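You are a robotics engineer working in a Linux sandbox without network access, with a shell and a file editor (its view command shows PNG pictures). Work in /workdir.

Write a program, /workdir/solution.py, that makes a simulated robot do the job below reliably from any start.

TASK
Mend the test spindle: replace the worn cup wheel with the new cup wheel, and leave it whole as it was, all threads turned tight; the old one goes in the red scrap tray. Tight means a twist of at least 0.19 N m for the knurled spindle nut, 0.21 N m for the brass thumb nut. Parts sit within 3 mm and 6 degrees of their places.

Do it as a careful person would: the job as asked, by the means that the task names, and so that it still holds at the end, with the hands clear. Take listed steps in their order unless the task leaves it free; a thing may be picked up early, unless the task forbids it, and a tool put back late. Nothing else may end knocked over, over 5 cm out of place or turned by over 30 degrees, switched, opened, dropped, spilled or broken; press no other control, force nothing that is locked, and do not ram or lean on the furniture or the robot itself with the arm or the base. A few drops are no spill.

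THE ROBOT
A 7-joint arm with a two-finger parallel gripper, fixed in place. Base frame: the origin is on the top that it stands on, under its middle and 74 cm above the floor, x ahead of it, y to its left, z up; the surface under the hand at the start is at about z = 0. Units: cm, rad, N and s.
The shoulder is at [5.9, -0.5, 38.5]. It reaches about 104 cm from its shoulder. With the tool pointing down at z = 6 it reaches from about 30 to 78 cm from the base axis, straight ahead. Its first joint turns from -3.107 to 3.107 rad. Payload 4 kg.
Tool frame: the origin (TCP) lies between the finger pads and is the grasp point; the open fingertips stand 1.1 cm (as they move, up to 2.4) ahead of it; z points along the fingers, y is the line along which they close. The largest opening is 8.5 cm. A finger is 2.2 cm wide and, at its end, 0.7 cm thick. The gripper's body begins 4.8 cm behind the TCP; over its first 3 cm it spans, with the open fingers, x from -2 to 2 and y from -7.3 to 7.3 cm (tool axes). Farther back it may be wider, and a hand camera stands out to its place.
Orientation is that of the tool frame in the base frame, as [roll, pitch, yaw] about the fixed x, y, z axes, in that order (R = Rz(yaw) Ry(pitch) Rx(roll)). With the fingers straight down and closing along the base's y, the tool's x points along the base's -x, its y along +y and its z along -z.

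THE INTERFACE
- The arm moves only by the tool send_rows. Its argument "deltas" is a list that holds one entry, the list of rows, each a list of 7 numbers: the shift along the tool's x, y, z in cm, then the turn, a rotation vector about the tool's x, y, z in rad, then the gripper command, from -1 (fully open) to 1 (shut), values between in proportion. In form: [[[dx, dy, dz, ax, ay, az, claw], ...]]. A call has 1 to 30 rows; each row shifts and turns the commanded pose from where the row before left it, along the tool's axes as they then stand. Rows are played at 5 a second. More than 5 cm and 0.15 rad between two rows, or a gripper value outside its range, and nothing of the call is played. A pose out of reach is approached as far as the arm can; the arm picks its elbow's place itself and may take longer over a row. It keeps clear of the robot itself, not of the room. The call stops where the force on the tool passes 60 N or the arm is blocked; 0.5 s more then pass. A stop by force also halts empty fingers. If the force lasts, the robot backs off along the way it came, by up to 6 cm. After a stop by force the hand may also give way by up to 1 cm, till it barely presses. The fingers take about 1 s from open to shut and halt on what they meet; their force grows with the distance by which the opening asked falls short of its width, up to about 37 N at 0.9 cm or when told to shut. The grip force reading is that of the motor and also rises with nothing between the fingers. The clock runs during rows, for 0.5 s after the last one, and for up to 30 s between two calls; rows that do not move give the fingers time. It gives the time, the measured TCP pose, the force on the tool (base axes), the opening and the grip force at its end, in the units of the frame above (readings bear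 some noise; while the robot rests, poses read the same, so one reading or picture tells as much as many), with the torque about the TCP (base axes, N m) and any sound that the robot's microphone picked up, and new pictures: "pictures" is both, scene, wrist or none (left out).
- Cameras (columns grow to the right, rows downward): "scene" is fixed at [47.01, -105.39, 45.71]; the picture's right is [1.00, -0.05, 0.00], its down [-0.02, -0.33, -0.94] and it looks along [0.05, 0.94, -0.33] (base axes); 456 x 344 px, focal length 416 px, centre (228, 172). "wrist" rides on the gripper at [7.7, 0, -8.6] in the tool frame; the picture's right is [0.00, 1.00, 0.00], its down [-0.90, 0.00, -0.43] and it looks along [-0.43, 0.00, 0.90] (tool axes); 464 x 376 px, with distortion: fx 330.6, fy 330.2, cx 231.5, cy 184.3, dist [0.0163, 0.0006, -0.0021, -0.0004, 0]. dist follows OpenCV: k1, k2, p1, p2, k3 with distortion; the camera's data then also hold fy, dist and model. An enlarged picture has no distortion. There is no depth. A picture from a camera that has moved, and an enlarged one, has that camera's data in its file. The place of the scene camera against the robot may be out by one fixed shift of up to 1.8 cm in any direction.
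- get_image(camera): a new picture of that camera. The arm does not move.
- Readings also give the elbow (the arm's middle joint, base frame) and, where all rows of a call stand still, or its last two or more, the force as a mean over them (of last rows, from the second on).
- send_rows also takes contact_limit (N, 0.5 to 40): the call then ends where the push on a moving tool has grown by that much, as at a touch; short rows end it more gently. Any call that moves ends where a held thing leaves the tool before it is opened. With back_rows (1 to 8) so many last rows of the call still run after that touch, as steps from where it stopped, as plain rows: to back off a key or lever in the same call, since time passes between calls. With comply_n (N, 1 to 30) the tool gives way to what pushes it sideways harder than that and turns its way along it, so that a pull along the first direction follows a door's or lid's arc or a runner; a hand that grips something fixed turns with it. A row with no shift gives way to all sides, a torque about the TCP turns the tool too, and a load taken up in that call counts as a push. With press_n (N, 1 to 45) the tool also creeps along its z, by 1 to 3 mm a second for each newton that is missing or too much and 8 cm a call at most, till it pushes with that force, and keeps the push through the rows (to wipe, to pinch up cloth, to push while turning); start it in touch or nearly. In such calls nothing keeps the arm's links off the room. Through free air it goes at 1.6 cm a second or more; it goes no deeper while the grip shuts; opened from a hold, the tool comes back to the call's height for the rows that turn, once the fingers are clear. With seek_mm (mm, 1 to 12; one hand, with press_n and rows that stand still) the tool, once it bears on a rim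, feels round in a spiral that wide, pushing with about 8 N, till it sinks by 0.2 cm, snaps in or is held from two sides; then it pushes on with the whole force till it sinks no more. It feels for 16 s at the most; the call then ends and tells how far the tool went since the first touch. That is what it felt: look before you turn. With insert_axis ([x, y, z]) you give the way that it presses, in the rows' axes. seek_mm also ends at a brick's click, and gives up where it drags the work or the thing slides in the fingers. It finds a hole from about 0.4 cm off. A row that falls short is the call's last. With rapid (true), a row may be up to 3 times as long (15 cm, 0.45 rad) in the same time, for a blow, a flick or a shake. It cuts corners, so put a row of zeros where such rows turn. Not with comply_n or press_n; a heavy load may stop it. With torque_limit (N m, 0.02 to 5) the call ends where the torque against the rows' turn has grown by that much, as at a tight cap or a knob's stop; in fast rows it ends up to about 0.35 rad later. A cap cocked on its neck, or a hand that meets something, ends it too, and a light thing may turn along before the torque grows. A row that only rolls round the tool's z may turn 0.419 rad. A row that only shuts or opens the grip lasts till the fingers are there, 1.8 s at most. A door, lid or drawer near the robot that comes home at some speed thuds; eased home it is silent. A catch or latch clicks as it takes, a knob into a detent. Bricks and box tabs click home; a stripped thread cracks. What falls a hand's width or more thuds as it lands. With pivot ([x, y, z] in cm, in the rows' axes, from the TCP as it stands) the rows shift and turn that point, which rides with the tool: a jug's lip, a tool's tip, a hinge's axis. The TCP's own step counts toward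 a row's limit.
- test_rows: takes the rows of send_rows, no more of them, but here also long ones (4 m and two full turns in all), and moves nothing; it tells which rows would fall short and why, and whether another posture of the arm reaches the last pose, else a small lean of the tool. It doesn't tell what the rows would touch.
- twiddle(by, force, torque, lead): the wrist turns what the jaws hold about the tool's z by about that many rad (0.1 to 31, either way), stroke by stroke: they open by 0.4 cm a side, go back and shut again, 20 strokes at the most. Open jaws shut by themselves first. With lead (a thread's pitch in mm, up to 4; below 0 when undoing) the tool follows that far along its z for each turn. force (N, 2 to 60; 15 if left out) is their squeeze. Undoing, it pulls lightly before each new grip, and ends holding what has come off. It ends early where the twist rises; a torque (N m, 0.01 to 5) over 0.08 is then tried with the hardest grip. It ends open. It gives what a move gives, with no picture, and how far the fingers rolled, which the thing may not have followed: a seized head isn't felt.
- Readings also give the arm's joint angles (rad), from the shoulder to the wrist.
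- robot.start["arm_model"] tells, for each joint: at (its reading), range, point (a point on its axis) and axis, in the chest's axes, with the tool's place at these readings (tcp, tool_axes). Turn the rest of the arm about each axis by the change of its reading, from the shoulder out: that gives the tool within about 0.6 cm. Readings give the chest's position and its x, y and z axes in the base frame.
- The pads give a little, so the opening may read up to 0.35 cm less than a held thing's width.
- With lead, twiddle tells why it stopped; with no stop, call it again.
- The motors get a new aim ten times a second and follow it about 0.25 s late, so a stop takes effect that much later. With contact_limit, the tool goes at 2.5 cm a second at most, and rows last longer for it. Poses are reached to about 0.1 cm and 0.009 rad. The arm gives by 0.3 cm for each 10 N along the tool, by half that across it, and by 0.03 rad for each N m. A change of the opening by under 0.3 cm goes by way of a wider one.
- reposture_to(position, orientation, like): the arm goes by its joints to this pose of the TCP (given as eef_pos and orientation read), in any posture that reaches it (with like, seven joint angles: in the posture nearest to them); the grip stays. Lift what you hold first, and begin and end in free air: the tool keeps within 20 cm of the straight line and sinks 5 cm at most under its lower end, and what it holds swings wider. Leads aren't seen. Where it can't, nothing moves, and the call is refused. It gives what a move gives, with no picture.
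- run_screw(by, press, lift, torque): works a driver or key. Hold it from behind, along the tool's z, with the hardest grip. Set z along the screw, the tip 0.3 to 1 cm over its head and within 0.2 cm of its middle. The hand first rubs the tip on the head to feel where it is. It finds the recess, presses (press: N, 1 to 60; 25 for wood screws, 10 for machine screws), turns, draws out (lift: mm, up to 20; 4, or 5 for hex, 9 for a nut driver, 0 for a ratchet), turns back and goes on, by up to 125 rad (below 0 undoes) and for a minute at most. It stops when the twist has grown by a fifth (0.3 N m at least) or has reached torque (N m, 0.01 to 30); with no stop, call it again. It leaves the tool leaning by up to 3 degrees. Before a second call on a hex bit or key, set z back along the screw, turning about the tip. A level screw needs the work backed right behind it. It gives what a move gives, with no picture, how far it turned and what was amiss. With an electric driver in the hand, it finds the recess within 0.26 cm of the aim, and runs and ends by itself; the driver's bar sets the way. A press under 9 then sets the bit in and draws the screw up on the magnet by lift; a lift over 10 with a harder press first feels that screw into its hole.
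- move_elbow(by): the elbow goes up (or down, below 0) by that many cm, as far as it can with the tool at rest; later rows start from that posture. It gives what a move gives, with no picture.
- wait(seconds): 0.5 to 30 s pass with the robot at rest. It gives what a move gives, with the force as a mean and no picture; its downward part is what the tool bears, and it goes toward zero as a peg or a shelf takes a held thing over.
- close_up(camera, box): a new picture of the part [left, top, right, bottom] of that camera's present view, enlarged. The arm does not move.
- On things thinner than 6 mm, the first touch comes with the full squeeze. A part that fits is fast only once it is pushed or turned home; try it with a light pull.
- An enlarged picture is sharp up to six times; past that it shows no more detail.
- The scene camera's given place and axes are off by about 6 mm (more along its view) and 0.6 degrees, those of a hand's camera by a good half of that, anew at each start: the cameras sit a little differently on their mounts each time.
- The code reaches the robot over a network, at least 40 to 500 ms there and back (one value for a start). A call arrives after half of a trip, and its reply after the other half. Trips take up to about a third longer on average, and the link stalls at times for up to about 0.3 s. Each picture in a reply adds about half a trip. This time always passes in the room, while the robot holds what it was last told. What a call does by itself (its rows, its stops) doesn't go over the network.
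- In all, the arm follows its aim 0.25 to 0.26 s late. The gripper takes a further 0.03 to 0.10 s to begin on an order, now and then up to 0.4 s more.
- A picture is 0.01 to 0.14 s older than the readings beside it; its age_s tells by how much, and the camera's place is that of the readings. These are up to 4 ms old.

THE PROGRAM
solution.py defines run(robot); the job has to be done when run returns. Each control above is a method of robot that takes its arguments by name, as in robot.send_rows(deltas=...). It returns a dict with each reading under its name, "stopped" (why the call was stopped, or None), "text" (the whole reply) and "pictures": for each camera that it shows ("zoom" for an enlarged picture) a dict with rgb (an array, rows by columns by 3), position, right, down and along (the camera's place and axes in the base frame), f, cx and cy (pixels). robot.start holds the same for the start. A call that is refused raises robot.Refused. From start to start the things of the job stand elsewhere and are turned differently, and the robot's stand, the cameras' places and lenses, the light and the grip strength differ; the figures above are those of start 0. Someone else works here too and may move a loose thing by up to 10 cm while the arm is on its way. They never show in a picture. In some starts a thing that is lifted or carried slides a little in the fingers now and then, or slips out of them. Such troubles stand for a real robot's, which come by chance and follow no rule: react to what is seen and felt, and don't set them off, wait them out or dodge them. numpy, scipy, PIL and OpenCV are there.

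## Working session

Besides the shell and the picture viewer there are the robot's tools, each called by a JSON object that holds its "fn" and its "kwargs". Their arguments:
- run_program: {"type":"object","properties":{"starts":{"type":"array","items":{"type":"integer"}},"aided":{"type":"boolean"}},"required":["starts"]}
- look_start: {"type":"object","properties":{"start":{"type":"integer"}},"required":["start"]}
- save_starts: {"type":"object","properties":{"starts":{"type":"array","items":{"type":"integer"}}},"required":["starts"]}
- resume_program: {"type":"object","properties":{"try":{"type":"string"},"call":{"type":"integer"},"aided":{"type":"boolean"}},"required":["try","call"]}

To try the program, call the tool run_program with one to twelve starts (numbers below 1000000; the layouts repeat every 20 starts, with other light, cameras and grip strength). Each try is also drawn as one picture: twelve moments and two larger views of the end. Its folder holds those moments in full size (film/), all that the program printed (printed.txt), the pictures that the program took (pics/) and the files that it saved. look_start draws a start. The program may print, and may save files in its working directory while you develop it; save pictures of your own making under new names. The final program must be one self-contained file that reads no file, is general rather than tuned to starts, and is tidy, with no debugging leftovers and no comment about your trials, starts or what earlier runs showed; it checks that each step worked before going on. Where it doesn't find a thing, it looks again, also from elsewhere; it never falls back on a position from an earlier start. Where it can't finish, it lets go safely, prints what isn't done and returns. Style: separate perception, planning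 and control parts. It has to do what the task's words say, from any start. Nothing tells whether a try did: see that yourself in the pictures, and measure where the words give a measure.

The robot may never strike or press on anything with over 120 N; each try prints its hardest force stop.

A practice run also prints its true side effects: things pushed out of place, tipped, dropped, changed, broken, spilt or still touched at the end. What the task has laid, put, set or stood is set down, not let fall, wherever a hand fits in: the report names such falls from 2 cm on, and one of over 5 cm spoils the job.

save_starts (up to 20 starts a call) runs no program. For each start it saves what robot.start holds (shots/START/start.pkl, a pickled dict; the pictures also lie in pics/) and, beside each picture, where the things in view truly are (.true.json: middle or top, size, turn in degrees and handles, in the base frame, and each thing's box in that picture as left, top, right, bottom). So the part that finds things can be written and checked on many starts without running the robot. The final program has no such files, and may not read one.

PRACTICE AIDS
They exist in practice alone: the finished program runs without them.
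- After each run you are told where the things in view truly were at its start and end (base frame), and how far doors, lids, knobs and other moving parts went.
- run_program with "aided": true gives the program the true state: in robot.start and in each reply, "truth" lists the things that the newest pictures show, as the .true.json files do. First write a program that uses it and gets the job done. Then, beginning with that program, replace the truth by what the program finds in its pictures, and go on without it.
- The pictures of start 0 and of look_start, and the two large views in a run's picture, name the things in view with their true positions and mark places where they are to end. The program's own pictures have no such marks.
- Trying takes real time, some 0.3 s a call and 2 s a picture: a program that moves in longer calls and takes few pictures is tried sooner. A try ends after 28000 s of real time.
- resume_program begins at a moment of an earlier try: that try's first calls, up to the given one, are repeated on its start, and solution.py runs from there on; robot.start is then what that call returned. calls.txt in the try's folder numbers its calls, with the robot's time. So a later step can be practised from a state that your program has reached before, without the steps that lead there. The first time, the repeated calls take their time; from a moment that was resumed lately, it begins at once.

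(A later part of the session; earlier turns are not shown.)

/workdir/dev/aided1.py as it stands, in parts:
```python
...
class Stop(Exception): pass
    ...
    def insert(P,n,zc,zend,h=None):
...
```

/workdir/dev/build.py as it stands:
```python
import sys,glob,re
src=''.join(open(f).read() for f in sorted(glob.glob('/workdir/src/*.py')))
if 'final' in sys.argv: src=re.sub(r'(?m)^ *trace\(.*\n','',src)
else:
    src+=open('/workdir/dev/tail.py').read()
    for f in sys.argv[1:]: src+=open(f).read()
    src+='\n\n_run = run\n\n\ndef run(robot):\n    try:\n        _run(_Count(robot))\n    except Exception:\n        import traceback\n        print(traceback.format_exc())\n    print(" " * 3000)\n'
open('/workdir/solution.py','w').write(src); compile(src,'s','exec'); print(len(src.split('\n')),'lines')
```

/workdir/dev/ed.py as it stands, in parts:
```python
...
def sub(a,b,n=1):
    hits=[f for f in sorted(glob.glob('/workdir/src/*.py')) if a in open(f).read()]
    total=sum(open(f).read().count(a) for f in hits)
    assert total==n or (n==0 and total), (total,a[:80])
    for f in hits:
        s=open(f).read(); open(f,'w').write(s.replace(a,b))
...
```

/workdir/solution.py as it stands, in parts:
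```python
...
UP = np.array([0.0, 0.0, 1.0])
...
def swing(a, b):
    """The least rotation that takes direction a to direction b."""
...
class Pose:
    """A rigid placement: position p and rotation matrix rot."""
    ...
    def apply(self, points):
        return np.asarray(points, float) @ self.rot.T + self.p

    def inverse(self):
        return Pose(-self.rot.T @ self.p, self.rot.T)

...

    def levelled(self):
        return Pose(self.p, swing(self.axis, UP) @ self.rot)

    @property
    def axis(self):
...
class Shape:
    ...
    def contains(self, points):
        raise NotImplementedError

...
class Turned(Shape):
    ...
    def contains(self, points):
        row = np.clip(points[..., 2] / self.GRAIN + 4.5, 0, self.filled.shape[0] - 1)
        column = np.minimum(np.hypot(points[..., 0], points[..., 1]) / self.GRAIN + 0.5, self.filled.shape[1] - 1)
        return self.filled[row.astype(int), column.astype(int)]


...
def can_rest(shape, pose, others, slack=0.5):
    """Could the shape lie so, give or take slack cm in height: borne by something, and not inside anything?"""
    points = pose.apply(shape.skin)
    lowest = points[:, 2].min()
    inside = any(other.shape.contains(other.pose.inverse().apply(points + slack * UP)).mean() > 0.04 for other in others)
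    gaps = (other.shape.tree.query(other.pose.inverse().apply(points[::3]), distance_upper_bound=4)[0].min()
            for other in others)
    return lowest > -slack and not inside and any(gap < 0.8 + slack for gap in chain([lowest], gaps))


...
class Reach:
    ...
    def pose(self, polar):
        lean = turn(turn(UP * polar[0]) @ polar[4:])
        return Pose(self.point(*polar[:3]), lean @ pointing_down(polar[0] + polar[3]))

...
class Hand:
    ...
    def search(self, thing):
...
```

```bash
cd /workdir && cat src/30_plan.py src/40_arm.py
```

```text
# =============================================================================
# Planning: reach, free room, grips and routes
# =============================================================================

class Reach:
    """Where the arm can put its tool, and ways there that keep its joints in range."""

    UPPER_ARM, FOREARM, HAND = 42.1, 31.4, 31.0
    LONGEST, NEAREST, BEND, ROLL = 71.8, 25.0, 1.8, 2.45

    def __init__(self, start):
        joints = np.array(start["arm_model"]["point"]) + start["chest position"]
        self.shoulder = at(joints[0], joints[1, 2])

    def bearing(self, point):
        return float(np.arctan2(point[1] - self.shoulder[1], point[0] - self.shoulder[0]))

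    def distance(self, point):
        return flat_distance(point, self.shoulder)

    def point(self, bearing, distance, z):
        return at(self.shoulder + distance * unit(bearing), z)

    def polar(self, pose, wrist=0.0):
        """A tool pose as bearing, distance, height, roll against the bearing (near the wrist's angle), and lean."""
        bearing, lean = self.bearing(pose.p), swing(-UP, pose.axis)
        roll = wrist + wrap(Pose(pose.p, lean.T @ pose.rot).heading - bearing - wrist)
        return np.r_[bearing, self.distance(pose.p), pose.p[2], roll, turn(-UP * bearing) @ rotvec_of(lean)]

    def pose(self, polar):
        lean = turn(turn(UP * polar[0]) @ polar[4:])
        return Pose(self.point(*polar[:3]), lean @ pointing_down(polar[0] + polar[3]))

    def arc(self, start, end, wrist):
        """Poses from start to end that go round the robot and never wind the wrist through its stop."""
        a, b = self.polar(start, wrist), self.polar(end)
        count = int(max(np.linalg.norm(end.p - start.p) / 2.0,
                        (abs(b[0] + b[3] - a[0] - a[3]) + np.linalg.norm(b[4:] - a[4:])) / 0.135)) + 1
        return [self.pose(polar) for polar in np.linspace(a, b, count + 1)]

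    def drawn_in(self, pose):
        """The pose, or the one nearer to the robot that the stretched arm just reaches."""
        wrist = pose.p - self.HAND * pose.axis
        limit = np.sqrt(self.LONGEST ** 2 - (wrist[2] - self.shoulder[2]) ** 2)
        return pose.shifted(unit(self.bearing(wrist)) * min(limit - self.distance(wrist), 0))

    def strain(self, pose):
        """Near 0 for an easy pose, and infinite for one that the arm cannot take."""
        wrist, slant = pose.p - self.HAND * pose.axis, np.pi - pose.tilt
        stretch, near = np.linalg.norm(wrist - self.shoulder), min(self.distance(wrist), self.distance(pose.p) + 7)
        if stretch > self.LONGEST or near < self.NEAREST or slant > 1.2:
            return np.inf
        dip = np.arccos((self.FOREARM ** 2 + stretch ** 2 - self.UPPER_ARM ** 2) / (2 * self.FOREARM * stretch))
        hinge = unit(self.bearing(wrist) + np.pi / 2)
        forearm = turn(dip * hinge) @ (wrist - self.shoulder) / stretch
        roll = abs(self.polar(pose)[3]) + 0.6 * max(slant - 0.3, 0)
        if forearm @ pose.axis < np.cos(self.BEND) or roll > self.ROLL:
            return np.inf
        return (0.15 * roll + 4 * max(roll - 1.9, 0) + 0.3 * max(stretch - 67, 0) + 0.3 * max(34 - near, 0)
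                + 3 * slant + 10 * abs(pose.rot[2, 1]) + 20 * max(0.3 - np.cross(forearm, pose.axis) @ hinge, 0))

    def overlook(self, point, z, roll=0.0):
        """A pose at height z from which the hand camera sees the point."""
        bearing, distance = np.clip(self.bearing(point), -1.5, 1.5), self.distance(point)
        stand = np.clip(distance, 34, 68 - z / 4)
        lean = max(np.arctan2(distance - stand, z), 0) * unit(-np.pi / 2)
        return self.pose(np.r_[bearing, stand, z, roll, lean])

    def posture(self, pose):
        """Joint angles with the elbow straight up, near those that reach the pose."""
        polar = self.polar(pose)
        return [float(polar[0]), 0.45, 0.0, 1.45, 0.0, 1.25, float(polar[3])]


def hand_blocks(gap, shut=None):
    """The hand's half at y > 0 as boxes (low and high corner, tool frame), with what the fingers sweep to shut."""
    tip, inner = fingertip_reach(gap), gap / 2
    finger = [((-side, (shut or gap) / 2, tip - far), (side, inner + thick, tip - near)) for near, far, side, thick in
              ((0, 0.5, 1.1, 0.9), (0.5, 1.7, 1.1, 1.4), (1.7, 3.8, 1.2, 1.9), (3.8, 5, 1.8, 3), (5, 7, 2, 4))]
    knuckles = ((-2.5, 0, -10), (2.5, min(inner + 5, 7.8), -4.5))
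    body = ((-4.2, 0, -14), (4.2, 4.2, -7.6))
    plug_and_camera = ((-5.8, 0, -14), (10.2, 2.2, -7.6))
    wrist = [((-5.2, 0, -17), (8, 5.2, -13.5)), ((-5.2, 0, -24), (5.2, 5.2, -17)), ((-7, 0, -36), (7, 7, -24))]
    return np.array([*finger, knuckles, body, plug_and_camera, *wrist])


def hand_points(gap):
    half = np.vstack([lattice(*(np.linspace(a, b, int((b - a) / 3) + 2) for a, b in block.T))
                      for block in hand_blocks(gap)])
    return np.vstack([half, half * [1, -1, 1]])


LINE_OF_SIGHT = np.array([((4, 0, -7.6), (8, 1, -4.5)), ((2.5, 0, -4.5), (5.5, 1, -1.5))])


def clearances(blocks, tool, points):
    """For each box of the hand, its distance from the nearest of the points; below 0 if that lies inside."""
    local = tool.inverse().apply(points)
    local[:, 1] = abs(local[:, 1])
    local = local[(abs(local[:, 0] - 2) < 12) & (local[:, 1] < 10)].T
    return np.maximum(blocks[:, 0, :, None] - local, local - blocks[:, 1, :, None]).max(axis=1).min(axis=1, initial=9)


class Planner:
    """Chooses places, grips and routes from what has been seen of the bench."""

    PAD = 1.5  # how far ahead of the TCP the pads pinch
    CELL, HALF = 0.5, 120.0
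    WORKPLACE = ((-45, -30, 0), (45, 18, 0))  # its corners, in the spindle's frame
    TILTS = (0.0, 0.3, 0.5, 1.62, 1.9, 3.14)  # for setting a part down: to end upright, on its side, or upside down

    def __init__(self, station, reach):
        self.station, self.reach = station, reach
        span = np.arange(-self.HALF, self.HALF + self.CELL / 2, self.CELL)
        self.cells = lattice(span, span, [0.0]).reshape(len(span), len(span), 3)
        self.bare = np.zeros(self.cells.shape[:2], bool)
        self.failed_grips, self.keep_clear = [], []

    # ---- the map of the bench

    def note_table(self, view):
        """Mark what the picture shows as bare table."""
        seen = view.sample(view.tinted("table"), view.project(self.cells), cv2.INTER_NEAREST)
        self.bare |= cv2.morphologyEx(seen, cv2.MORPH_OPEN, np.ones((7, 7), np.uint8)).astype(bool)

    def note_under(self, thing):
        """Mark the table under and just round a known thing."""
        covered, points = np.zeros(self.bare.shape, np.uint8), thing.pose.apply(thing.shape.skin)
        cv2.fillConvexPoly(covered, cv2.convexHull(np.int32(np.c_[self._index(points)[::-1]])), 1)
        self.bare |= self._widened(covered).astype(bool)

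    def _index(self, points):
        cells = np.clip(np.round((points[..., :2] + self.HALF) / self.CELL), 0, len(self.cells) - 1).astype(int)
        return cells[..., 1], cells[..., 0]

    def _distances(self, point):
        return np.linalg.norm(self.cells - at(point, 0), axis=2)

    @staticmethod
    def _widened(heights):
        return cv2.dilate(heights, cv2.getStructuringElement(cv2.MORPH_ELLIPSE, (9, 9)))

    def ground(self):
        """Heights of the unknown: what was not seen bare counts as low, and a tall card leans behind the spindle."""
        behind = self.station.frame.inverse().apply(self.cells)[..., 1]
        return np.float32(np.clip(2.5 * (behind - np.where(self.bare, 22, 13)), np.where(self.bare, 0, 2.5), 27))

    def obstacles(self, without):
        """Points on all that is known, but for one thing."""
        return np.vstack([thing.pose.apply(thing.shape.skin) for thing in self.station.others(without)])

    def relief(self, without):
        heights, points = self.ground(), self.obstacles(without)
        np.maximum.at(heights, self._index(points), points[:, 2])
        return heights

    def within_workplace(self, point):
        """The nearest point of the bench round the spindle, over which the arm has room to move."""
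        frame = self.station.frame
        return frame.apply(np.clip(frame.inverse().apply(point), *self.WORKPLACE))

    def on_bench(self, thing, point):
        """Could the thing lie here, or is this too far off, or a picture of it on the card?"""
        return (flat_distance(point, self.within_workplace(point)) < 12
                and self.ground()[self._distances(point) < thing.shape.radius + 2].min(initial=99) < 8)

    # ---- routes

    def route(self, across, gap, part=None, held=None):
        """The poses raised clear of everything: a held part stays low, and an empty hand well above loose things."""
        points, relief = hand_points(gap), self._widened(self.relief(part))
        if part:
            points = np.vstack([points, held.apply(part.shape.skin)])
        swept = np.array([pose.at_height(0).apply(points) for pose in across])
        needed = maximum_filter1d((relief[self._index(swept)] - swept[..., 2]).max(axis=1), 3)
        needed += part.headroom if part else 1.6
        for point in self.keep_clear:
            needed = np.maximum(needed, [(point[2] + 3) * (flat_distance(pose.p, point) < 6) for pose in across])
        if part:
            heights = np.minimum(np.maximum.accumulate(needed), np.maximum.accumulate(needed[::-1])[::-1])
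        else:
            cruise = max(needed.max(), 15 * (flat_distance(across[0].p, across[-1].p) > 3))
            heights = [max(pose.p[2], cruise) for pose in across]
        return [self.reach.drawn_in(pose.at_height(z)) for pose, z in zip(across, heights)]

    def hood_passage(self):
        """The hood's way from over its pins to the front. Turned half round, it passes low with its open side."""
        corners = [(0, self.station.hood.pin_top + 0.7), (0, 10.7), (-6.8, 10.7), (-7, 5.9), (-10.7, 5.9), (-11, 2.2),
                   (-12.5, 1.6)]
        return [self.station.frame * Pose([0, y, z]).spun(np.pi) for y, z in corners]

    # ---- grips and places

    def _ranked(self, part, options):
        """The tool poses among (pose, cost) that the arm can take without touching anything, the easiest first."""
        options = [(pose, cost + self.reach.strain(pose)) for pose, cost in options]
        options = [(pose, cost) for pose, cost in options if cost < np.inf]
        if not options:
            return []
        blocks, hand = hand_blocks(part.opening, min(part.pinch.width, 1.7)), hand_points(part.opening)
        ground, obstacles, rated = self.ground(), self.obstacles(part), []
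        for pose, cost in options:
            points = pose.apply(hand)
            sunk = (ground[self._index(points)] - points[:, 2]).max()
            clear = clearances(blocks, pose, obstacles)
            if points[:, 2].min() > -0.1 and sunk < 2.7 and clear.min() > -0.3:
                crowding = 0.7 * np.maximum(np.linspace(1.5, 4.5, len(clear)) - clear, 0).sum()
                blind = 6 * (clearances(LINE_OF_SIGHT, pose, obstacles).min() < 0)
                rated.append((cost + crowding + blind + max(sunk, 0), np.maximum(0.25 - clear, 0).sum(), pose))
        least = min((grazing for _, grazing, _ in rated), default=0)
        return [pose for _, grazing, pose in sorted(rated, key=lambda entry: entry[0] + 20 * entry[1])
                if grazing < least + 0.4]

    def grips(self, part):
        """Tool poses that pinch the part, one for each kind of hold; a square one comes before a slanted one."""
        pose, pinch, holds, options = part.pose, part.pinch, {}, []
        if not part.shape.repeat:
            pose = Pose(pose.p, turn(UP * np.arctan2(pose.axis[1], pose.axis[0])) @ turn([0, pose.tilt, 0]))
        floor, tips = part.shape.lowest(pose), lattice([-1.1, 1.1], np.array([-0.5, 0.5]) * part.opening, [2.4])
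        most = 0 if self.station.on_pin(part) else pinch.leans[1]
        leans = [lean for lean in np.arange(-20, 20) * np.pi / 20 if pinch.leans[0] <= abs(lean) <= most]
        for spin, out, lean in lattice(np.arange(24) * np.pi / 12, np.unique([-pinch.out, pinch.out]), leans):
            grip = Pose(UP * pinch.height, pointing_down(spin, lean)) * Pose([0, out, -self.PAD])
            tool = pose * grip.shifted(UP * max(pinch.height - 0.9 - grip.apply(tips)[:, 2].min(), 0))
            lack = max(floor + 0.25 - tool.apply(tips)[:, 2].min(), 0)
            if lack < 1.3 and (out == 0 or part.shape.contains(grip.apply(UP * self.PAD))):
                tool = tool.shifted(UP * lack)
                askew = bool(part.shape.repeat) and abs(np.cos(spin)) > 0.1
                failures = sum(np.linalg.norm(tool.apply(tips) - other.apply(tips)) < 3 for other in self.failed_grips)
                options.append((tool, 6 * askew + 8 * (lean != 0) + 4 * lack + 10 * failures))
                holds[tool] = (out, lean, spin * part.shape.repeat)
        firsts = {}
        for tool in self._ranked(part, options):
            firsts.setdefault(holds[tool], tool)
        return list(firsts.values())

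    def choose_grip(self, part, goals):
        """The best grip that can put the part at one of the goals, or else at the best resting place, or None."""
        choices = []
        for pinch in part.pinches:
            part.pinch = pinch
            choices += [(pinch, grip) for grip in self.grips(part)]
        for group in chain([goals], self.resting_places(part)):
            for pinch, grip in choices:
                part.pinch = pinch
                if self.suits(part, grip.inverse() * part.pose, group):
                    return grip
        return None

    def suits(self, part, held, goals):
        """Can this hold put the part at one of the goals? On the spindle, it has to be square and free to turn."""
        to_seat = any(part.shape.lowest(goal) > Fixture.TOP for goal in goals[:1])
        if not goals or to_seat and held.tilt < np.pi - 0.13:
            return False
        if part is self.station.hood and (to_seat or self.station.over_seat(part)):
            if not all(self.placings(part, held, [place]) for place in self.hood_passage()):
                return False
        return bool(self.placings(part, held, goals))

    def placings(self, part, held, goals):
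        """Tool poses that put the held part at one of the goals, turned any way if it is round."""
        spins = [0.0] if part.shape.repeat else np.arange(24) * np.pi / 12
        backs = [Pose(np.zeros(3)).spun(spin) * held.inverse() for spin in spins]
        return self._ranked(part, [(goal * back, 0.3 * rank) for rank, goal in enumerate(goals) for back in backs])

    def free_spots(self, part):
        """Bare places within easy reach and clear of everything else, the handiest first."""
        station, near, foot = self.station, part.middle, min(part.shape.radius, Hood.DISC)
        if part is station.hood:
            near = station.frame.apply([-14, -19, 0])
        elif flat_distance(near, station.frame.p) < 5:
            near = station.frame.apply([0, -8, 0])
        room = cv2.distanceTransform(np.uint8(self._widened(self.relief(part)) <= 0), cv2.DIST_L2, 5) * self.CELL
        spare = np.where(room > 0, room + 1.5, 0) - foot
        out, behind = self._distances(self.reach.shoulder), station.frame.inverse().apply(self.cells)[..., 1]
        cost = (self._distances(near) + 6 * np.maximum(4.0 - spare, 0) + 3 * np.maximum(abs(out - 50) - 12, 0)
                + 2 * np.maximum(behind - 3, 0))
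        cost[(spare < 1) | (out < 33) | (out > 66 + part.pinch.out) | (self.cells[..., 0] < 12)] = np.inf
        for point in [station.tray.pose.p, *self.keep_clear]:
            cost[self._distances(point) < 7 + foot] = np.inf
        spots = []
        while len(spots) < 6 and np.isfinite(cost.min()):
            spots.append(self.cells[np.unravel_index(cost.argmin(), cost.shape)])
            cost[self._distances(spots[-1]) < 7] = np.inf
        return spots

    def resting_places(self, part):
        """Groups of poses in which the part can be left on the table, from the best to the worst."""
        spots = self.free_spots(part)
        for tilt in self.TILTS:
            for spot in spots:
                if part.shape.repeat and not tilt:
                    headings = part.pose.heading + np.array([0, 0.5, -0.5, 1, -1, 1.6, -1.6, 2.3, -2.3, 3])
                else:
                    headings = self.reach.bearing(spot) + np.array([0, 3.1, 0.4, -0.4, 2.7, -2.7] if tilt else [0])
                yield [part.shape.resting(spot, turn(UP * heading) @ turn([way * tilt, 0, 0]))
                       for heading in headings for way in ((1, -1) if tilt and part.shape.repeat else (1,))]

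    def tray_goals(self):
        """Places for a wheel in the tray that can be reached from above, past the robot's stand."""
        tray, shifts = self.station.tray.pose, np.linspace(-2.3, 2.3, 5)
        points = tray.apply(lattice(shifts, shifts, [Tray.FLOOR]))
        lack = np.maximum(WHEEL_SHAPE.radius + 1.8 - STAND_SHAPE.clearance(points), 0)
        order = np.argsort(np.linalg.norm(points - tray.p, axis=1))
        return [Pose(points[i], tray.rot) for i in order if lack[i] < lack.min() + 0.2][:9]



# =============================================================================
# Control: the arm, and the skills built on it
# =============================================================================

class Setback(Exception):
    """Something went amiss that a new look and a new try may put right."""


class Arm:
    """Sends rows, and keeps track of the pose that the robot is aiming at."""

    OPEN = 8.5

    def __init__(self, robot):
        self.robot, self.claw = robot, -1.0
        self._read(robot.start)
        self.aim = self.tool

    def _read(self, reply):
        self.tool = Pose(reply["eef_pos"], Rotation.from_euler("xyz", reply["orientation"]).as_matrix())
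        self.force = np.array(reply.get("mean force", reply["force"]), float)
        self.twist, self.gap = reply["moment"][2], reply["finger_gap"]
        self.joints = np.array(reply["joint angles"])
        self.stopped = reply["stopped"] or ("out of reach" if "out of reach" in reply["text"] else None)
        trace("reply", reply)

    def play(self, steps, still=2, **limits):
        """Play steps (shift and turn, in the tool's axes), then stand still. False if a limit ended them."""
        steps = [*steps, *[np.zeros(6)] * still]
        for first in range(0, len(steps), 30):
            batch = steps[first:first + 30]
            self._read(self.robot.send_rows(deltas=[[[*map(float, step), self.claw] for step in batch]], **limits))
            if self.stopped:
                self.aim = self.tool
                return False
            for step in batch:
                self.aim = self.aim.nudged(step)
        return True

    def follow(self, corners, stride=3.0, still=2, **limits):
        """Go through the poses in straight lines, stride cm to the row."""
        steps, aim = [], self.aim
        for corner in corners:
            off = aim.inverse() * corner
            count = int(max(np.linalg.norm(off.p) / stride, np.linalg.norm(rotvec_of(off.rot)) / 0.14)) + 1
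            for left in range(count, 0, -1):
                off = aim.inverse() * corner
                steps.append(np.r_[np.round(off.p / left, 2),
                                   np.radians(np.round(np.degrees(rotvec_of(off.rot)) / left, 2))])
                aim = aim.nudged(steps[-1])
        return self.play(steps, still, **limits)

    def move(self, *corners, **limits):
        """A move through free air, after which the measured pose trims the aim."""
        if not self.follow(corners, **limits):
            raise Setback(f"a move ended early ({self.stopped.split(';')[0]})")
        off = self.aim.inverse() * self.tool
        self.aim = self.aim.nudged(0.4 * np.r_[off.p, rotvec_of(off.rot)])

    def probe(self, shift, limit, stride=0.12):
        """Go straight on until the push grows by limit N; True if something was met."""
        start = self.aim
        if self.follow([start.shifted(shift)], stride, still=0, contact_limit=limit):
            return False
        self.aim = start.shifted(shift * ((self.tool.p - start.p) @ shift) / (shift @ shift))
        return True

    def roll(self, angle, sink=0.0, stride=0.35, **limits):
        """Turn about the tool's z, clockwise from above, going sink cm along it. False if a limit ended it."""
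        count = int(abs(angle) / stride) + 1
        sinks = np.diff(np.round(np.linspace(0, sink, count + 1), 2))
        step = np.radians(np.round(np.degrees(angle / count), 2))
        return self.play([np.array([0, 0, dz, 0, 0, step]) for dz in sinks], **limits)

    def rest(self):
        """Stand still, and give the mean force on the tool."""
        self.play([], still=3)
        return self.force

    def seek(self):
        """Feel round for a hole under the held thing."""
        self.play([], still=3, press_n=8, seek_mm=4)
        self.aim = self.tool

    def set_gap(self, gap):
        claw = float(np.clip(1 - 2 * gap / self.OPEN, -1, 1))
        if claw != self.claw:
            self.claw = claw
            self.play([], still=2)

    @property
    def contorted(self):
        """Has the elbow drifted far to one side, or the wrist flipped over?"""
        return abs(self.joints[2]) > 1.3 or self.joints[5] < 0

    def raise_elbow(self):
        with suppress(self.robot.Refused):
            self._read(self.robot.move_elbow(by=30))

    def reposture(self, pose, like):
        """Go to the pose in a posture like this one; False if the robot finds no way."""
        try:
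            self._read(self.robot.reposture_to(position=pose.p.tolist(), like=like,
                                               orientation=Rotation.from_matrix(pose.rot).as_euler("xyz").tolist()))
        except self.robot.Refused:
            return False
        self.aim = self.tool if self.stopped else pose
        return not self.stopped
```

```bash
cd /workdir && cat src/50_hand.py src/60_job.py
```

```text
class Hand:
    """Skills: finding, taking, carrying, setting down, fitting and screwing parts."""

    STROKE = 4.2
    OVERLOOK = 36.0

    def __init__(self, robot):
        self.station, self.arm, self.reach = Station(), Arm(robot), Reach(robot.start)
        self.eyes, self.planner = Eyes(robot, self.arm, self.station), Planner(self.station, self.reach)
        self.part = self.held = None

    # ---- moving about

    @property
    def winding(self):
        return self.reach.polar(self.arm.aim, self.arm.joints[6])[3]

    def carry(self, *poses):
        """Take the held part slowly through these poses of the tool; at a touch, stop and lift it clear."""
        try:
            self.arm.move(*poses, contact_limit=8)
        except Setback:
            self.mind_grip()
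            self.planner.keep_clear.append(self.arm.tool.p)
            self.arm.probe(1.5 * UP, 20, stride=0.45)
            raise
        finally:
            self.mind_grip()

    def straighten(self):
        """Go high up, and take the usual posture there."""
        arm, pose = self.arm, self.reach.overlook(self.arm.aim.p, self.OVERLOOK)
        arm.follow([self.reach.drawn_in(arm.aim.at_height(self.OVERLOOK))])
        if arm.tool.p[2] > 24:
            arm.reposture(pose, self.reach.posture(pose))
        else:
            arm.raise_elbow()

    def travel(self, pose):
        """Go up, across and down to a pose in free air."""
        arm = self.arm
        if arm.contorted and not self.part:
            self.straighten()
        route = self.planner.route(self.reach.arc(arm.aim, pose, self.winding), arm.gap, self.part, self.held)
        if self.part:
            self.carry(*route, pose)
        else:
            arm.move(route[0], *route)
            if np.linalg.norm(route[-1].p - pose.p) > 0.05:
                arm.move(pose, contact_limit=10)

    def steer(self, places):
        """Bring the held part to each of these poses in turn, by a straight way and a turn about its axis."""
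        for place in places:
            self.check_grip()
            back = self.held.inverse()
            angle = self.winding - self.reach.polar(place * back)[3]
            turns = np.linspace(angle, 0, 25) if abs(angle) > 1 else [0]
            self.carry(*(place.spun(left) * back for left in turns))

    def overlook(self, point, z=OVERLOOK, roll=0.0):
        """Hold the open hand high over a point."""
        self.travel(self.reach.overlook(self.planner.within_workplace(point), z, roll))
        self.arm.set_gap(Arm.OPEN)

    def back_off(self, distance):
        self.arm.follow([self.reach.drawn_in(self.arm.aim * Pose([0, 0, -distance]))], 1.5, contact_limit=15)

    # ---- finding

    def viewpoints(self, thing):
        """Where to look: where the thing was, where the fixed camera shows it, all around, and under the hood."""
        hood = self.station.hood
        if thing.pose:
            yield thing.middle
        yield from (point for point in self.eyes.hints(thing) if self.planner.on_bench(thing, point))
        centre, radius = (thing.middle, 20) if thing.pose else (self.station.frame.p, 30)
        yield from ring(radius, 0, 6, centre)[0]
        if thing.shape.radius < Hood.DISC and not self.station.on_pin(hood):
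            covered = hood.middle
            self.planner.keep_clear.append(at(covered, 2))
            self.pick(hood)
            self.park()
            yield covered

    def search(self, thing):
        tried = []

        def worth_a_look(point):
            return self.planner.on_bench(thing, point) and all(np.linalg.norm(point - other) > 1.5 for other in tried)

        for viewpoint in self.viewpoints(thing):
            self.overlook(viewpoint)
            view = self.eyes.look()
            self.planner.note_table(view)
            for point in islice(filter(worth_a_look, self.eyes.candidates(thing, view)), 4):
                tried.append(point)
                if self.examine(thing, viewpoint, point):
                    self.planner.note_under(thing)
                    return
        raise Failure(f"the {thing.name} is nowhere to be seen")

    def examine(self, thing, viewpoint, point):
        """Is it the thing that shows at this point from over the viewpoint? Pictures from two more sides tell."""
        self.overlook(viewpoint)
        views = [self.eyes.look(point, 1.3 * thing.shape.radius + 1.5)]
        for roll in (1.3, -1.3):
            self.overlook(point, 27, roll)
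            views.append(self.eyes.look(point, 1.3 * thing.shape.radius + 4))
        return self.eyes.settle(thing, point, views)

    def locate(self, thing):
        if thing.lost or not self.eyes.confirm(thing):
            self.search(thing)

    # ---- holding

    def mind_grip(self):
        """Follow the held part with the tool, and notice if it is gone."""
        part = self.part
        if part:
            part.pose = self.arm.tool * self.held
            if self.arm.gap < max(part.pinch.width - 0.6, 0.1):
                self.part, part.lost = None, True
                self.arm.set_gap(part.opening)
                raise Setback(f"the {part.name} slipped out of the fingers")

    def see_grip(self):
        """See how the part lies in the fingers now; False if the picture does not tell."""
        self.mind_grip()
        seen = self.eyes.confirm(self.part, leeway=(0.15, 0.15, 0.25, 0.02, 0.04, 0.05))
        self.held = self.arm.tool.inverse() * self.part.pose
        return seen

    def check_grip(self):
        if not self.see_grip():
            raise Setback(f"the {self.part.name} does not lie in the fingers as it should")

    def close_on(self, part):
        self.arm.set_gap(0)
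        if not -0.45 < self.arm.gap - part.pinch.width < 0.19:
            self.arm.set_gap(part.opening)
            part.lost = True
            raise Setback(f"the fingers did not shut on the {part.name}")

    def take_hold(self, part):
        self.part, self.held = part, self.arm.tool.inverse() * part.pose
        self.see_grip()

    def let_go(self):
        self.mind_grip()
        part, self.part = self.part, None
        self.arm.set_gap(part.opening)

    def reach_for(self, part, grip):
        """Bring the open fingers round the part, after a last look at it from close by."""
        arm, before = self.arm, part.pose
        self.travel(self.reach.drawn_in(grip * Pose([0, 0, -4.5])))
        arm.set_gap(part.opening)
        part.lost = not self.eyes.confirm(part)
        if part.lost or np.linalg.norm(part.middle - before.apply(part.shape.middle)) > 0.6:
            raise Setback(f"the {part.name} is not where it was seen")
        if not self.station.on_pin(part):
            grip = part.pose * before.inverse() * grip
        arm.move(grip * Pose([0, 0, -3.0]))
        if arm.probe(3.0 * grip.axis, 6, stride=0.5) and np.linalg.norm(arm.tool.p - grip.p) > 0.4:
            raise Setback(f"the fingers met something on their way to the {part.name}")

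    def pick(self, part, goals=()):
        """Take the part, from its pin or wherever it lies, if possible with a hold that suits the goals."""
        if part.lost:
            self.search(part)
        if part.thread and self.station.on_pin(part):
            self.unscrew(part)
        else:
            grip = self.planner.choose_grip(part, goals)
            if grip is None:
                self.make_room(part)
                raise Setback(f"the {part.name} was hemmed in")
            self.planner.failed_grips.append(grip)
            self.reach_for(part, grip)
            self.close_on(part)
            self.take_hold(part)
            self.planner.failed_grips.clear()
        rise = part.pin_top + 0.6 - part.pose.p[2] if self.station.on_pin(part) else 1.0
        caught = self.arm.probe(UP * rise, 20, stride=0.45)
        self.mind_grip()
        if caught:
            raise Setback(f"the {part.name} caught as it was lifted")

    def make_room(self, part):
        """Move a loose part that keeps the fingers from this one."""
        for other in self.station.others(part):
            close = flat_distance(other.middle, part.middle) < other.shape.radius + part.shape.radius + 1.5
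            if close and isinstance(other, Part) and other.pose.p[2] < 0.2:
                self.pick(other)
                self.park()
                return
        raise Failure(f"the fingers cannot get at the {part.name}")

    def fetch(self, part, goals):
        """Take the part with a hold that suits the goals, setting it down in between where that takes a new grip."""
        for _ in range(5):
            self.pick(part, goals)
            if self.planner.suits(part, self.held, goals):
                return
            self.park()
        raise Failure(f"no fitting hold on the {part.name} was found")

    # ---- putting

    def lower(self, floor):
        """Let the held part sink until it stands at this height, or on whatever lies between."""
        part = self.part
        for _ in range(5):
            before = part.shape.lowest(part.pose)
            touched = self.arm.probe(UP * (floor - 0.8 - before), 2.5)
            self.mind_grip()
            if not touched:
                break
            if not floor + 0.15 < part.shape.lowest(part.pose) < before - 0.05:
                return
        raise Setback(f"nothing bore the {part.name} where it was to stand")

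    def set_down(self, tool):
        """Lower the held part until it stands, let go of it, and see where it is."""
        part, goal = self.part, tool * self.held
        self.travel(tool.shifted(UP * part.headroom))
        self.lower(part.shape.lowest(goal))
        self.let_go()
        self.back_off(5.0)
        part.lost = goal.tilt > 0.1
        self.locate(part)

    def park(self):
        """Leave the held part on a free place of the table, upright if this hold allows."""
        part = self.part
        for goals in self.planner.resting_places(part):
            placings = self.planner.placings(part, self.held, goals)
            if placings:
                self.set_down(placings[0])
                return
        raise Failure(f"there is no free place for the {part.name}")

    def slip_on(self, part):
        """Lower the held part over its pin, to its seat or to the start of its thread."""
        arm = self.arm
        goal = self.station.seat(part).shifted(UP * (part.thread.length if part.thread else 0))
        above = UP * (part.pin_top + 0.5 - goal.p[2])
        tool = self.planner.placings(part, self.held, [goal])[0]
        goal = tool * self.held
        if part is self.station.hood:
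            *passage, entry = self.planner.hood_passage()
            if not self.station.over_seat(part):
                self.travel(entry * self.held.inverse())
                self.steer([entry, *reversed(passage)])
            self.steer([goal.at_height(passage[0].p[2])])
        else:
            self.travel(tool.shifted(above + UP))
        for _ in range(3):
            self.check_grip()
            arm.move((goal * self.held.inverse()).shifted(above))
            arm.move((goal * self.held.inverse()).shifted(above - 0.15 * UP))
            free = arm.force
            for _ in range(6):
                self.mind_grip()
                arm.probe(UP * (goal.p[2] - 0.4 - part.pose.p[2]), 4)
                push = at(arm.rest() - free, 0)
                self.check_grip()
                if part.pose.p[2] < goal.p[2] + 0.25:
                    return
                if np.linalg.norm(push) > 0.7:
                    arm.follow([arm.aim.shifted(0.06 * push / np.linalg.norm(push) + 0.1 * UP)])
                else:
                    arm.seek()
            arm.probe(UP * max(part.pin_top + 1.0 - part.pose.p[2], 0.5), 20, stride=0.45)
        raise Setback(f"the {part.name} would not go over its pin")

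    # ---- screwing

    def regrip(self, nut, way, z):
        """Open, wind the wrist back for a stroke that way, and shut on the nut, whose foot is at height z."""
        arm = self.arm
        arm.set_gap(nut.opening)
        if arm.contorted:
            arm.raise_elbow()
        arm.roll(self.winding - way * self.STROKE / 2, stride=0.4, still=0)
        arm.move(Pose(at(self.station.seat(nut).p, z + nut.pinch.height + Planner.PAD), pointing_down(arm.aim.heading)))
        self.close_on(nut)

    def unscrew(self, nut):
        """Turn the nut back until a light pull lifts it."""
        arm, seat, thread = self.arm, self.station.seat(nut), nut.thread
        grip_height = nut.pinch.height + Planner.PAD
        self.reach_for(nut, Pose(at(seat.p, nut.pose.p[2] + grip_height), pointing_down(self.reach.bearing(seat.p))))
        z, lead = max(nut.pose.p[2], seat.p[2]), thread.pitch * self.STROKE / (2 * np.pi)
        for _ in range(16):
            self.regrip(nut, -1, z)
            arm.roll(-self.STROKE, -lead)
            z = min(z + lead, seat.p[2] + thread.length)
            if z > seat.p[2] + thread.length - thread.pitch and not arm.probe(0.6 * UP, 6, stride=0.1):
                nut.pose = Pose(arm.tool.p - UP * grip_height)
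                self.take_hold(nut)
                return
        raise Setback(f"the {nut.name} did not come off")

    def screw_on(self, nut):
        """Run the nut down its thread and turn it tight."""
        arm, seat, thread = self.arm, self.station.seat(nut), nut.thread
        z, lead = seat.p[2] + thread.length, thread.pitch * self.STROKE / (2 * np.pi)
        for stroke in range(16):
            self.regrip(nut, 1, z)
            if stroke < 2:
                arm.follow([arm.aim.shifted(-0.06 * UP)], still=0)
            if not arm.roll(self.STROKE, lead, stride=0.3, torque_limit=0.12) and self.tighten(thread.twist):
                arm.set_gap(nut.opening)
                nut.pose = seat
                return
            z = max(z - lead, seat.p[2] + lead)
        arm.set_gap(nut.opening)
        raise Setback(f"the {nut.name} did not come tight")

    def tighten(self, twist):
        """Turn on in small steps until the nut resists with well over this twist."""
        felt = [0.0]
        while len(felt) < 40 and self.winding > -2.6:
            self.arm.roll(0.025)
            felt.append(self.arm.twist)
            if np.mean(felt[-2:]) > twist + 0.1:
                return True
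            if len(felt) > 10 and max(felt[-6:]) < 0.08:
                break
        return False


# =============================================================================
# The job
# =============================================================================

class Job:
    """The steps of the repair; each checks its own result and is tried anew after a setback."""

    TRIES = 10

    def __init__(self, robot):
        self.hand = Hand(robot)
        self.station, self.eyes, self.planner = self.hand.station, self.hand.eyes, self.hand.planner

    def steps(self):
        station = self.station
        stack = [station.brass, station.hood, station.knurled, station.flange]
        return [("find the spindle", self.find_spindle),
                ("find the scrap tray", partial(self.hand.search, station.tray)),
                ("find the new cup wheel", partial(self.hand.search, station.new)),
                *[(f"take off the {part.name}", partial(self.take_off, part)) for part in stack],
                ("lay the worn cup wheel in the scrap tray", self.scrap),
                *[(f"fit the {part.name}", partial(self.fit, part)) for part in [station.new, *reversed(stack)]],
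                ("check the spindle and clear the hand", self.finish)]

    def attempt(self, step):
        self.planner.keep_clear.clear()
        for _ in range(self.TRIES):
            try:
                return step()
            except Setback as setback:
                print(f"Trying again: {setback}.")
                self.free_hand()
        raise Failure("it went amiss too often")

    def free_hand(self):
        """Set down whatever is held, and draw the fingers back."""
        hand = self.hand
        for _ in range(3):
            if hand.part and not self.station.on_pin(hand.part):
                with suppress(Setback, Failure):
                    hand.park()
        if hand.part:
            hand.arm.probe(-UP * (hand.part.shape.lowest(hand.part.pose) + 1), 3, stride=0.3)
            with suppress(Setback):
                hand.let_go()
        hand.back_off(5.0)

    def find_spindle(self):
        """Find the spindle, then measure it and the hand camera against each other from several sides."""
        hand, eyes, station, reach = self.hand, self.eyes, self.station, self.hand.reach
        scene = eyes.scene()
        self.planner.note_table(scene)
        patches = sorted(scene.patches("yellow", 11.5), key=lambda patch: -patch[0])
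        hints = [middle for area, middle in patches if area > 15 and 25 < reach.distance(middle) < 75]
        eyes.marks.clear()
        for point in [*hints, *(reach.point(bearing, 52, 0) for bearing in (0, -0.5, 0.5, -1, 1))]:
            pose = reach.overlook(point, Hand.OVERLOOK)
            if hand.arm.reposture(pose, reach.posture(pose)):
                eyes.balance(self.planner.cells[::3, ::3][self.planner.bare[::3, ::3]])
                if eyes.spot_spindle():
                    break
        else:
            raise Failure("the spindle is nowhere to be seen")
        sights = [(station.hood, 1.5, 24, 1.7), (station.hood, 1.5, 27, 0), (station.hood, 1.0, 24, -1.7),
                  (station.brass, 0.5, 19, -1.6), (station.brass, 0.5, 21, 0), (station.brass, 0.5, 19, 1.6)]
        seen = 0
        for part, leeway, z, roll in sights:
            station.hood.pose = station.seat(station.hood)
            hand.overlook(station.seat(part).p, z, roll)
            seen += eyes.calibrate(part, leeway)
        if seen < len(sights) - 1:
            raise Setback("the spindle could not be measured")
        for part in (station.brass, station.hood, station.knurled, station.flange, station.worn):
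            part.pose = station.seat(part)
        self.planner.note_under(station.fixture)
        hand.overlook(station.frame.apply([0, -14, 0]))
        self.planner.note_table(eyes.look())

    def take_off(self, part):
        self.hand.pick(part)
        if part is self.station.hood and self.station.over_seat(part):
            self.hand.steer(self.planner.hood_passage())
        self.hand.park()

    def scrap(self):
        hand, station, planner = self.hand, self.station, self.planner
        worn, tray = station.worn, station.tray
        hand.overlook(tray.middle)
        hand.locate(tray)
        if worn.lost:
            hand.search(worn)
        if not (worn.pose.tilt > 3 and station.in_tray(worn)):
            hand.fetch(worn, planner.tray_goals())
            hand.set_down(planner.placings(worn, hand.held, planner.tray_goals())[0])
            hand.overlook(tray.middle)
            hand.locate(tray)
        if not station.in_tray(worn):
            raise Setback("the worn cup wheel does not lie in the tray")

    def fit(self, part):
        hand, station = self.hand, self.station
        hand.fetch(part, [station.seat(part)])
        hand.slip_on(part)
        hand.let_go()
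        if part.thread:
            hand.screw_on(part)
        hand.back_off(5.0)
        hand.locate(part)
        if not station.seated(part):
            raise Setback(f"the {part.name} is not on its seat")

    def finish(self):
        station = self.station
        self.hand.overlook(station.frame.p)
        for part in (station.hood, station.brass):
            if not self.eyes.confirm(part, 0.5):
                raise Failure(f"the {part.name} does not seem to be on its seat")


def run(robot):
    job = Job(robot)
    steps = job.steps()
    for done, (_, step) in enumerate(steps):
        try:
            trace("step", steps[done][0])
            job.attempt(step)
        except (Failure, robot.Refused) as reason:
            with suppress(Failure, robot.Refused):
                job.free_hand()
            print(f"Stopped: {reason}. Not done: {'; '.join(name for name, _ in steps[done:])}.")
            return
    print("Done: the new cup wheel is fitted, both nuts are tight, and the worn wheel lies in the scrap tray.")
```

```bash
cd /workdir && cat dev/tail.py dev/k.sh dev/l.sh dev/s.sh dev/show.sh dev/ed.py
```

```text
def trace(kind, *what):
    import sys, time
    np.set_printoptions(suppress=True, precision=2, linewidth=200)
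    f = sys._getframe(1); names = []
    while f and len(names) < 6:
        names.append(f.f_code.co_name); f = f.f_back
    where = "<".join(n for n in names if n not in ("_read", "play", "follow", "attempt", "run", "<module>"))[:44]
    if kind == "reply":
        r = what[0]
        known = ('clock', 'eef_pos', 'orientation', 'force', 'moment', 'finger_gap', 'grip_force', 'joint angles', 'elbow', 'chest', 'joints allow', 'mean force')
        ex = [l[:200] for l in r['text'].split('\n') if not l.startswith(known)]
        print(r['clock'], where, r['eef_pos'], r['orientation'], 'F', r.get('mean force', r['force']), 'M', r['moment'][2], 'gap', r['finger_gap'], 'q', r['joint angles'][2], r['joint angles'][6], *ex)
    elif isinstance(what[-1], Sighting) and what[-1].pose:
        s = what[-1]
        print('  #%d' % _N[0], kind, where, *what[:-1], round(s.score, 2), s.pose.p, 'tilt', round(np.degrees(s.pose.tilt), 1), 'head', round(np.degrees(s.pose.heading), 1))
    else:
        print('##', kind, *what)


_N = [0]


class _Count:
    def __init__(self, robot): self._r = robot
    def __getattr__(self, k):
        v = getattr(self._r, k)
        if k in ("start", "Refused"): return v
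        def f(**a):
            _N[0] += 1
            return v(**a)
        return f
#!/bin/bash
bash /workdir/dev/l.sh "$@" | grep -v heard | awk '/LANDED unseen|NO, off/{n++; if(n>2) next} /DROP|==/{n=0} /DROP/{d=1; printf "%s ", $0; next} /slipped out/{ if(d){d=0; next} } {print}' | sed -E 's/ call [0-9]+ ## LANDED ([0-9]+) [a-z ]+/ -> \1 /; s/## //'
#!/bin/bash
# usage: l.sh NNN [extra-regex]
for d in /workdir/runs/$1*; do echo "== ${d##*/}"; grep -E "Trying|Stopped|Done|Error|heard|## DROP|## LANDED${2:+|$2}" $d/printed.txt | sed -E 's/^([0-9.]+) ([a-z_<]+) .* q [-0-9.]+ [-0-9.]+ /\1 \2 /; s/settle<examine<search[a-z_<]*//; s/^Done.*/Done/; s/ Not done.*//; s/: the force on the tool changed.*/ touch/; s/ +/ /g' | cut -c1-150; done
#!/bin/bash
# usage: s.sh dir t0 t1
awk -v a=$2 -v b=$3 '{ if ($1+0>0) t=$1+0; if (t>=a && t<=b) print }' /workdir/runs/$1/printed.txt | sed -E 's/: the force on the tool changed.*/ touch/; s/ +/ /g; s/, /,/g' | cut -c1-190
show () 
{ 
    n=$(grep -n "$2" runs/$1/printed.txt | sed -n "${5:-1}p" | cut -d: -f1);
    sed -n "$((n-$3)),$((n+$4))p" runs/$1/printed.txt | sed -E 's/: the force on the tool changed.*/ touch/; s/ +/ /g; s/, /,/g' | cut -c1-${6:-170};
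    echo
}
import glob
def sub(a,b,n=1):
    hits=[f for f in sorted(glob.glob('/workdir/src/*.py')) if a in open(f).read()]
    total=sum(open(f).read().count(a) for f in hits)
    assert total==n or (n==0 and total), (total,a[:80])
    for f in hits:
        s=open(f).read(); open(f,'w').write(s.replace(a,b))
def between(a,b,new):
    hits=[f for f in sorted(glob.glob('/workdir/src/*.py')) if a in open(f).read()]; assert len(hits)==1,(hits,a)
    s=open(hits[0]).read(); assert s.count(a)==1,a; i=s.index(a); j=s.index(b,i+1) if b else len(s); open(hits[0],'w').write(s[:i]+new+s[j:])
```

```bash
cd /workdir && rm -rf dev/src_v4 && cp -r src dev/src_v4 && cat > /tmp/e.py <<'EOF'
import sys; sys.path.insert(0,'/workdir/dev')
from ed import *
sub('''    inside = any(other.shape.contains(other.pose.inverse().apply(points + slack * UP)).mean() > 0.04 for other in others)
''','''    inside = any(other.shape.contains(other.pose.inverse().apply(points + slack * UP)).mean() > 0.04
                 for other in others)
''')
sub('''    def search(self, thing):
        tried = []
''','''    def search(self, thing):
        """Look for the thing from one viewpoint after another, until pictures from three sides agree on it."""
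        tried = []
''')
EOF
python /tmp/e.py
python - <<'EOF'
import glob,re
for f in sorted(glob.glob('/workdir/src/*.py')):
    s=open(f).read()
    print(f, repr(s[:12]), repr(s[-12:]))
EOF
python dev/build.py final; awk 'length>120{print FILENAME": "FNR}' solution.py; python - <<'EOF'
import re,ast
s=open('/workdir/solution.py').read()
print([m.start() for m in re.finditer(r'\n\n\n\n',s)])
for m in re.finditer(r'[^\n]\n\n?(class |def )',s): print('spacing',s[:m.start()].count('\n')+1)
t=ast.parse(s)
names=[n.name for n in ast.walk(t) if isinstance(n,(ast.FunctionDef,ast.ClassDef))]
names+=[a.asname or a.name for n in ast.walk(t) if isinstance(n,(ast.Import,ast.ImportFrom)) for a in n.names]
names+=[n.id for n in ast.walk(t) if isinstance(n,ast.Name) and isinstance(n.ctx,ast.Store)]
names+=[n.attr for n in ast.walk(t) if isinstance(n,ast.Attribute) and isinstance(n.ctx,ast.Store)]
for n in sorted(set(names)):
    if len(re.findall(r'\b'+re.escape(n)+r'\b',s))<2: print('unused',n)
EOF
grep -n "trace" solution.py
```

```text
/workdir/src/00_head.py '"""Change th' 'type(int)]\n\n'
/workdir/src/10_shapes.py '\nclass Hood(' '13, 1.2)])\n\n'
/workdir/src/15_parts.py '\nclass Thing' 'ax() < 5.4\n\n'
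/workdir/src/20_view.py '\n# =========' '_SIGHTING)\n\n'
/workdir/src/25_eyes.py '\n\ndef can_re' '> 0.75][:3]\n'
/workdir/src/30_plan.py '\n# =========' ' 0.2][:9]\n\n\n'
/workdir/src/40_arm.py '\n# =========' 'f.stopped\n\n\n'
/workdir/src/50_hand.py '\nclass Hand:' 'turn False\n\n'
/workdir/src/60_job.py '\n# =========' 'rap tray.")\n'
1742 lines
[30069, 57702, 62493]
spacing 859
spacing 1167
spacing 1613
unused __mul__
unused levelled
unused run
573:    def trace(self, shape, pose, others=()):
587:        _, pixels, normals, share = self.trace(thing.shape, pose, others)
645:            points, pixels, normals, share = view.trace(thing.shape, moved(x), others)
718:        cells = first.trace(shape, sighting.pose)[1] // (0.3 * first.scale(point))
800:        points, pixels, _, _ = view.trace(part.shape, found.pose)
```

```bash
cd /workdir && grep -n levelled dev/*.py | head -3; cat > /tmp/e.py <<'EOF'
import sys; sys.path.insert(0,'/workdir/dev')
from ed import *
sub('''    def levelled(self):
        return Pose(self.p, swing(self.axis, UP) @ self.rot)

''','')
EOF
python /tmp/e.py
sed -i "s|^src=''.join(open(f).read() for f in sorted(glob.glob('/workdir/src/\*.py')))|src='\\\\n\\\\n\\\\n'.join(open(f).read().strip('\\\\n') for f in sorted(glob.glob('/workdir/src/*.py')))+'\\\\n'|" dev/build.py; head -3 dev/build.py; python dev/build.py final; python - <<'EOF'
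import re
s=open('/workdir/solution.py').read()
print([m.start() for m in re.finditer(r'\n\n\n\n',s)])
for m in re.finditer(r'[^\n]\n\n?(class |def )',s): print('spacing',s[:m.start()].count('\n')+1, s[m.start()-5:m.start()+25])
EOF
python dev/build.py
```

```text
dev/t15.py:24:        if part.pose.tilt<0.7: part.pose=part.pose.levelled().at_height(0)
import sys,glob,re
src='\n\n\n'.join(open(f).read().strip('\n') for f in sorted(glob.glob('/workdir/src/*.py')))+'\n'
if 'final' in sys.argv: src=re.sub(r'(?m)^ *trace\(.*\n','',src)
1737 lines
[]
spacing 856 ======

class Reach:
    """Wh
spacing 1163 ======

class Setback(Exceptio
spacing 1608 ======

class Job:
    """The 
1786 lines
```

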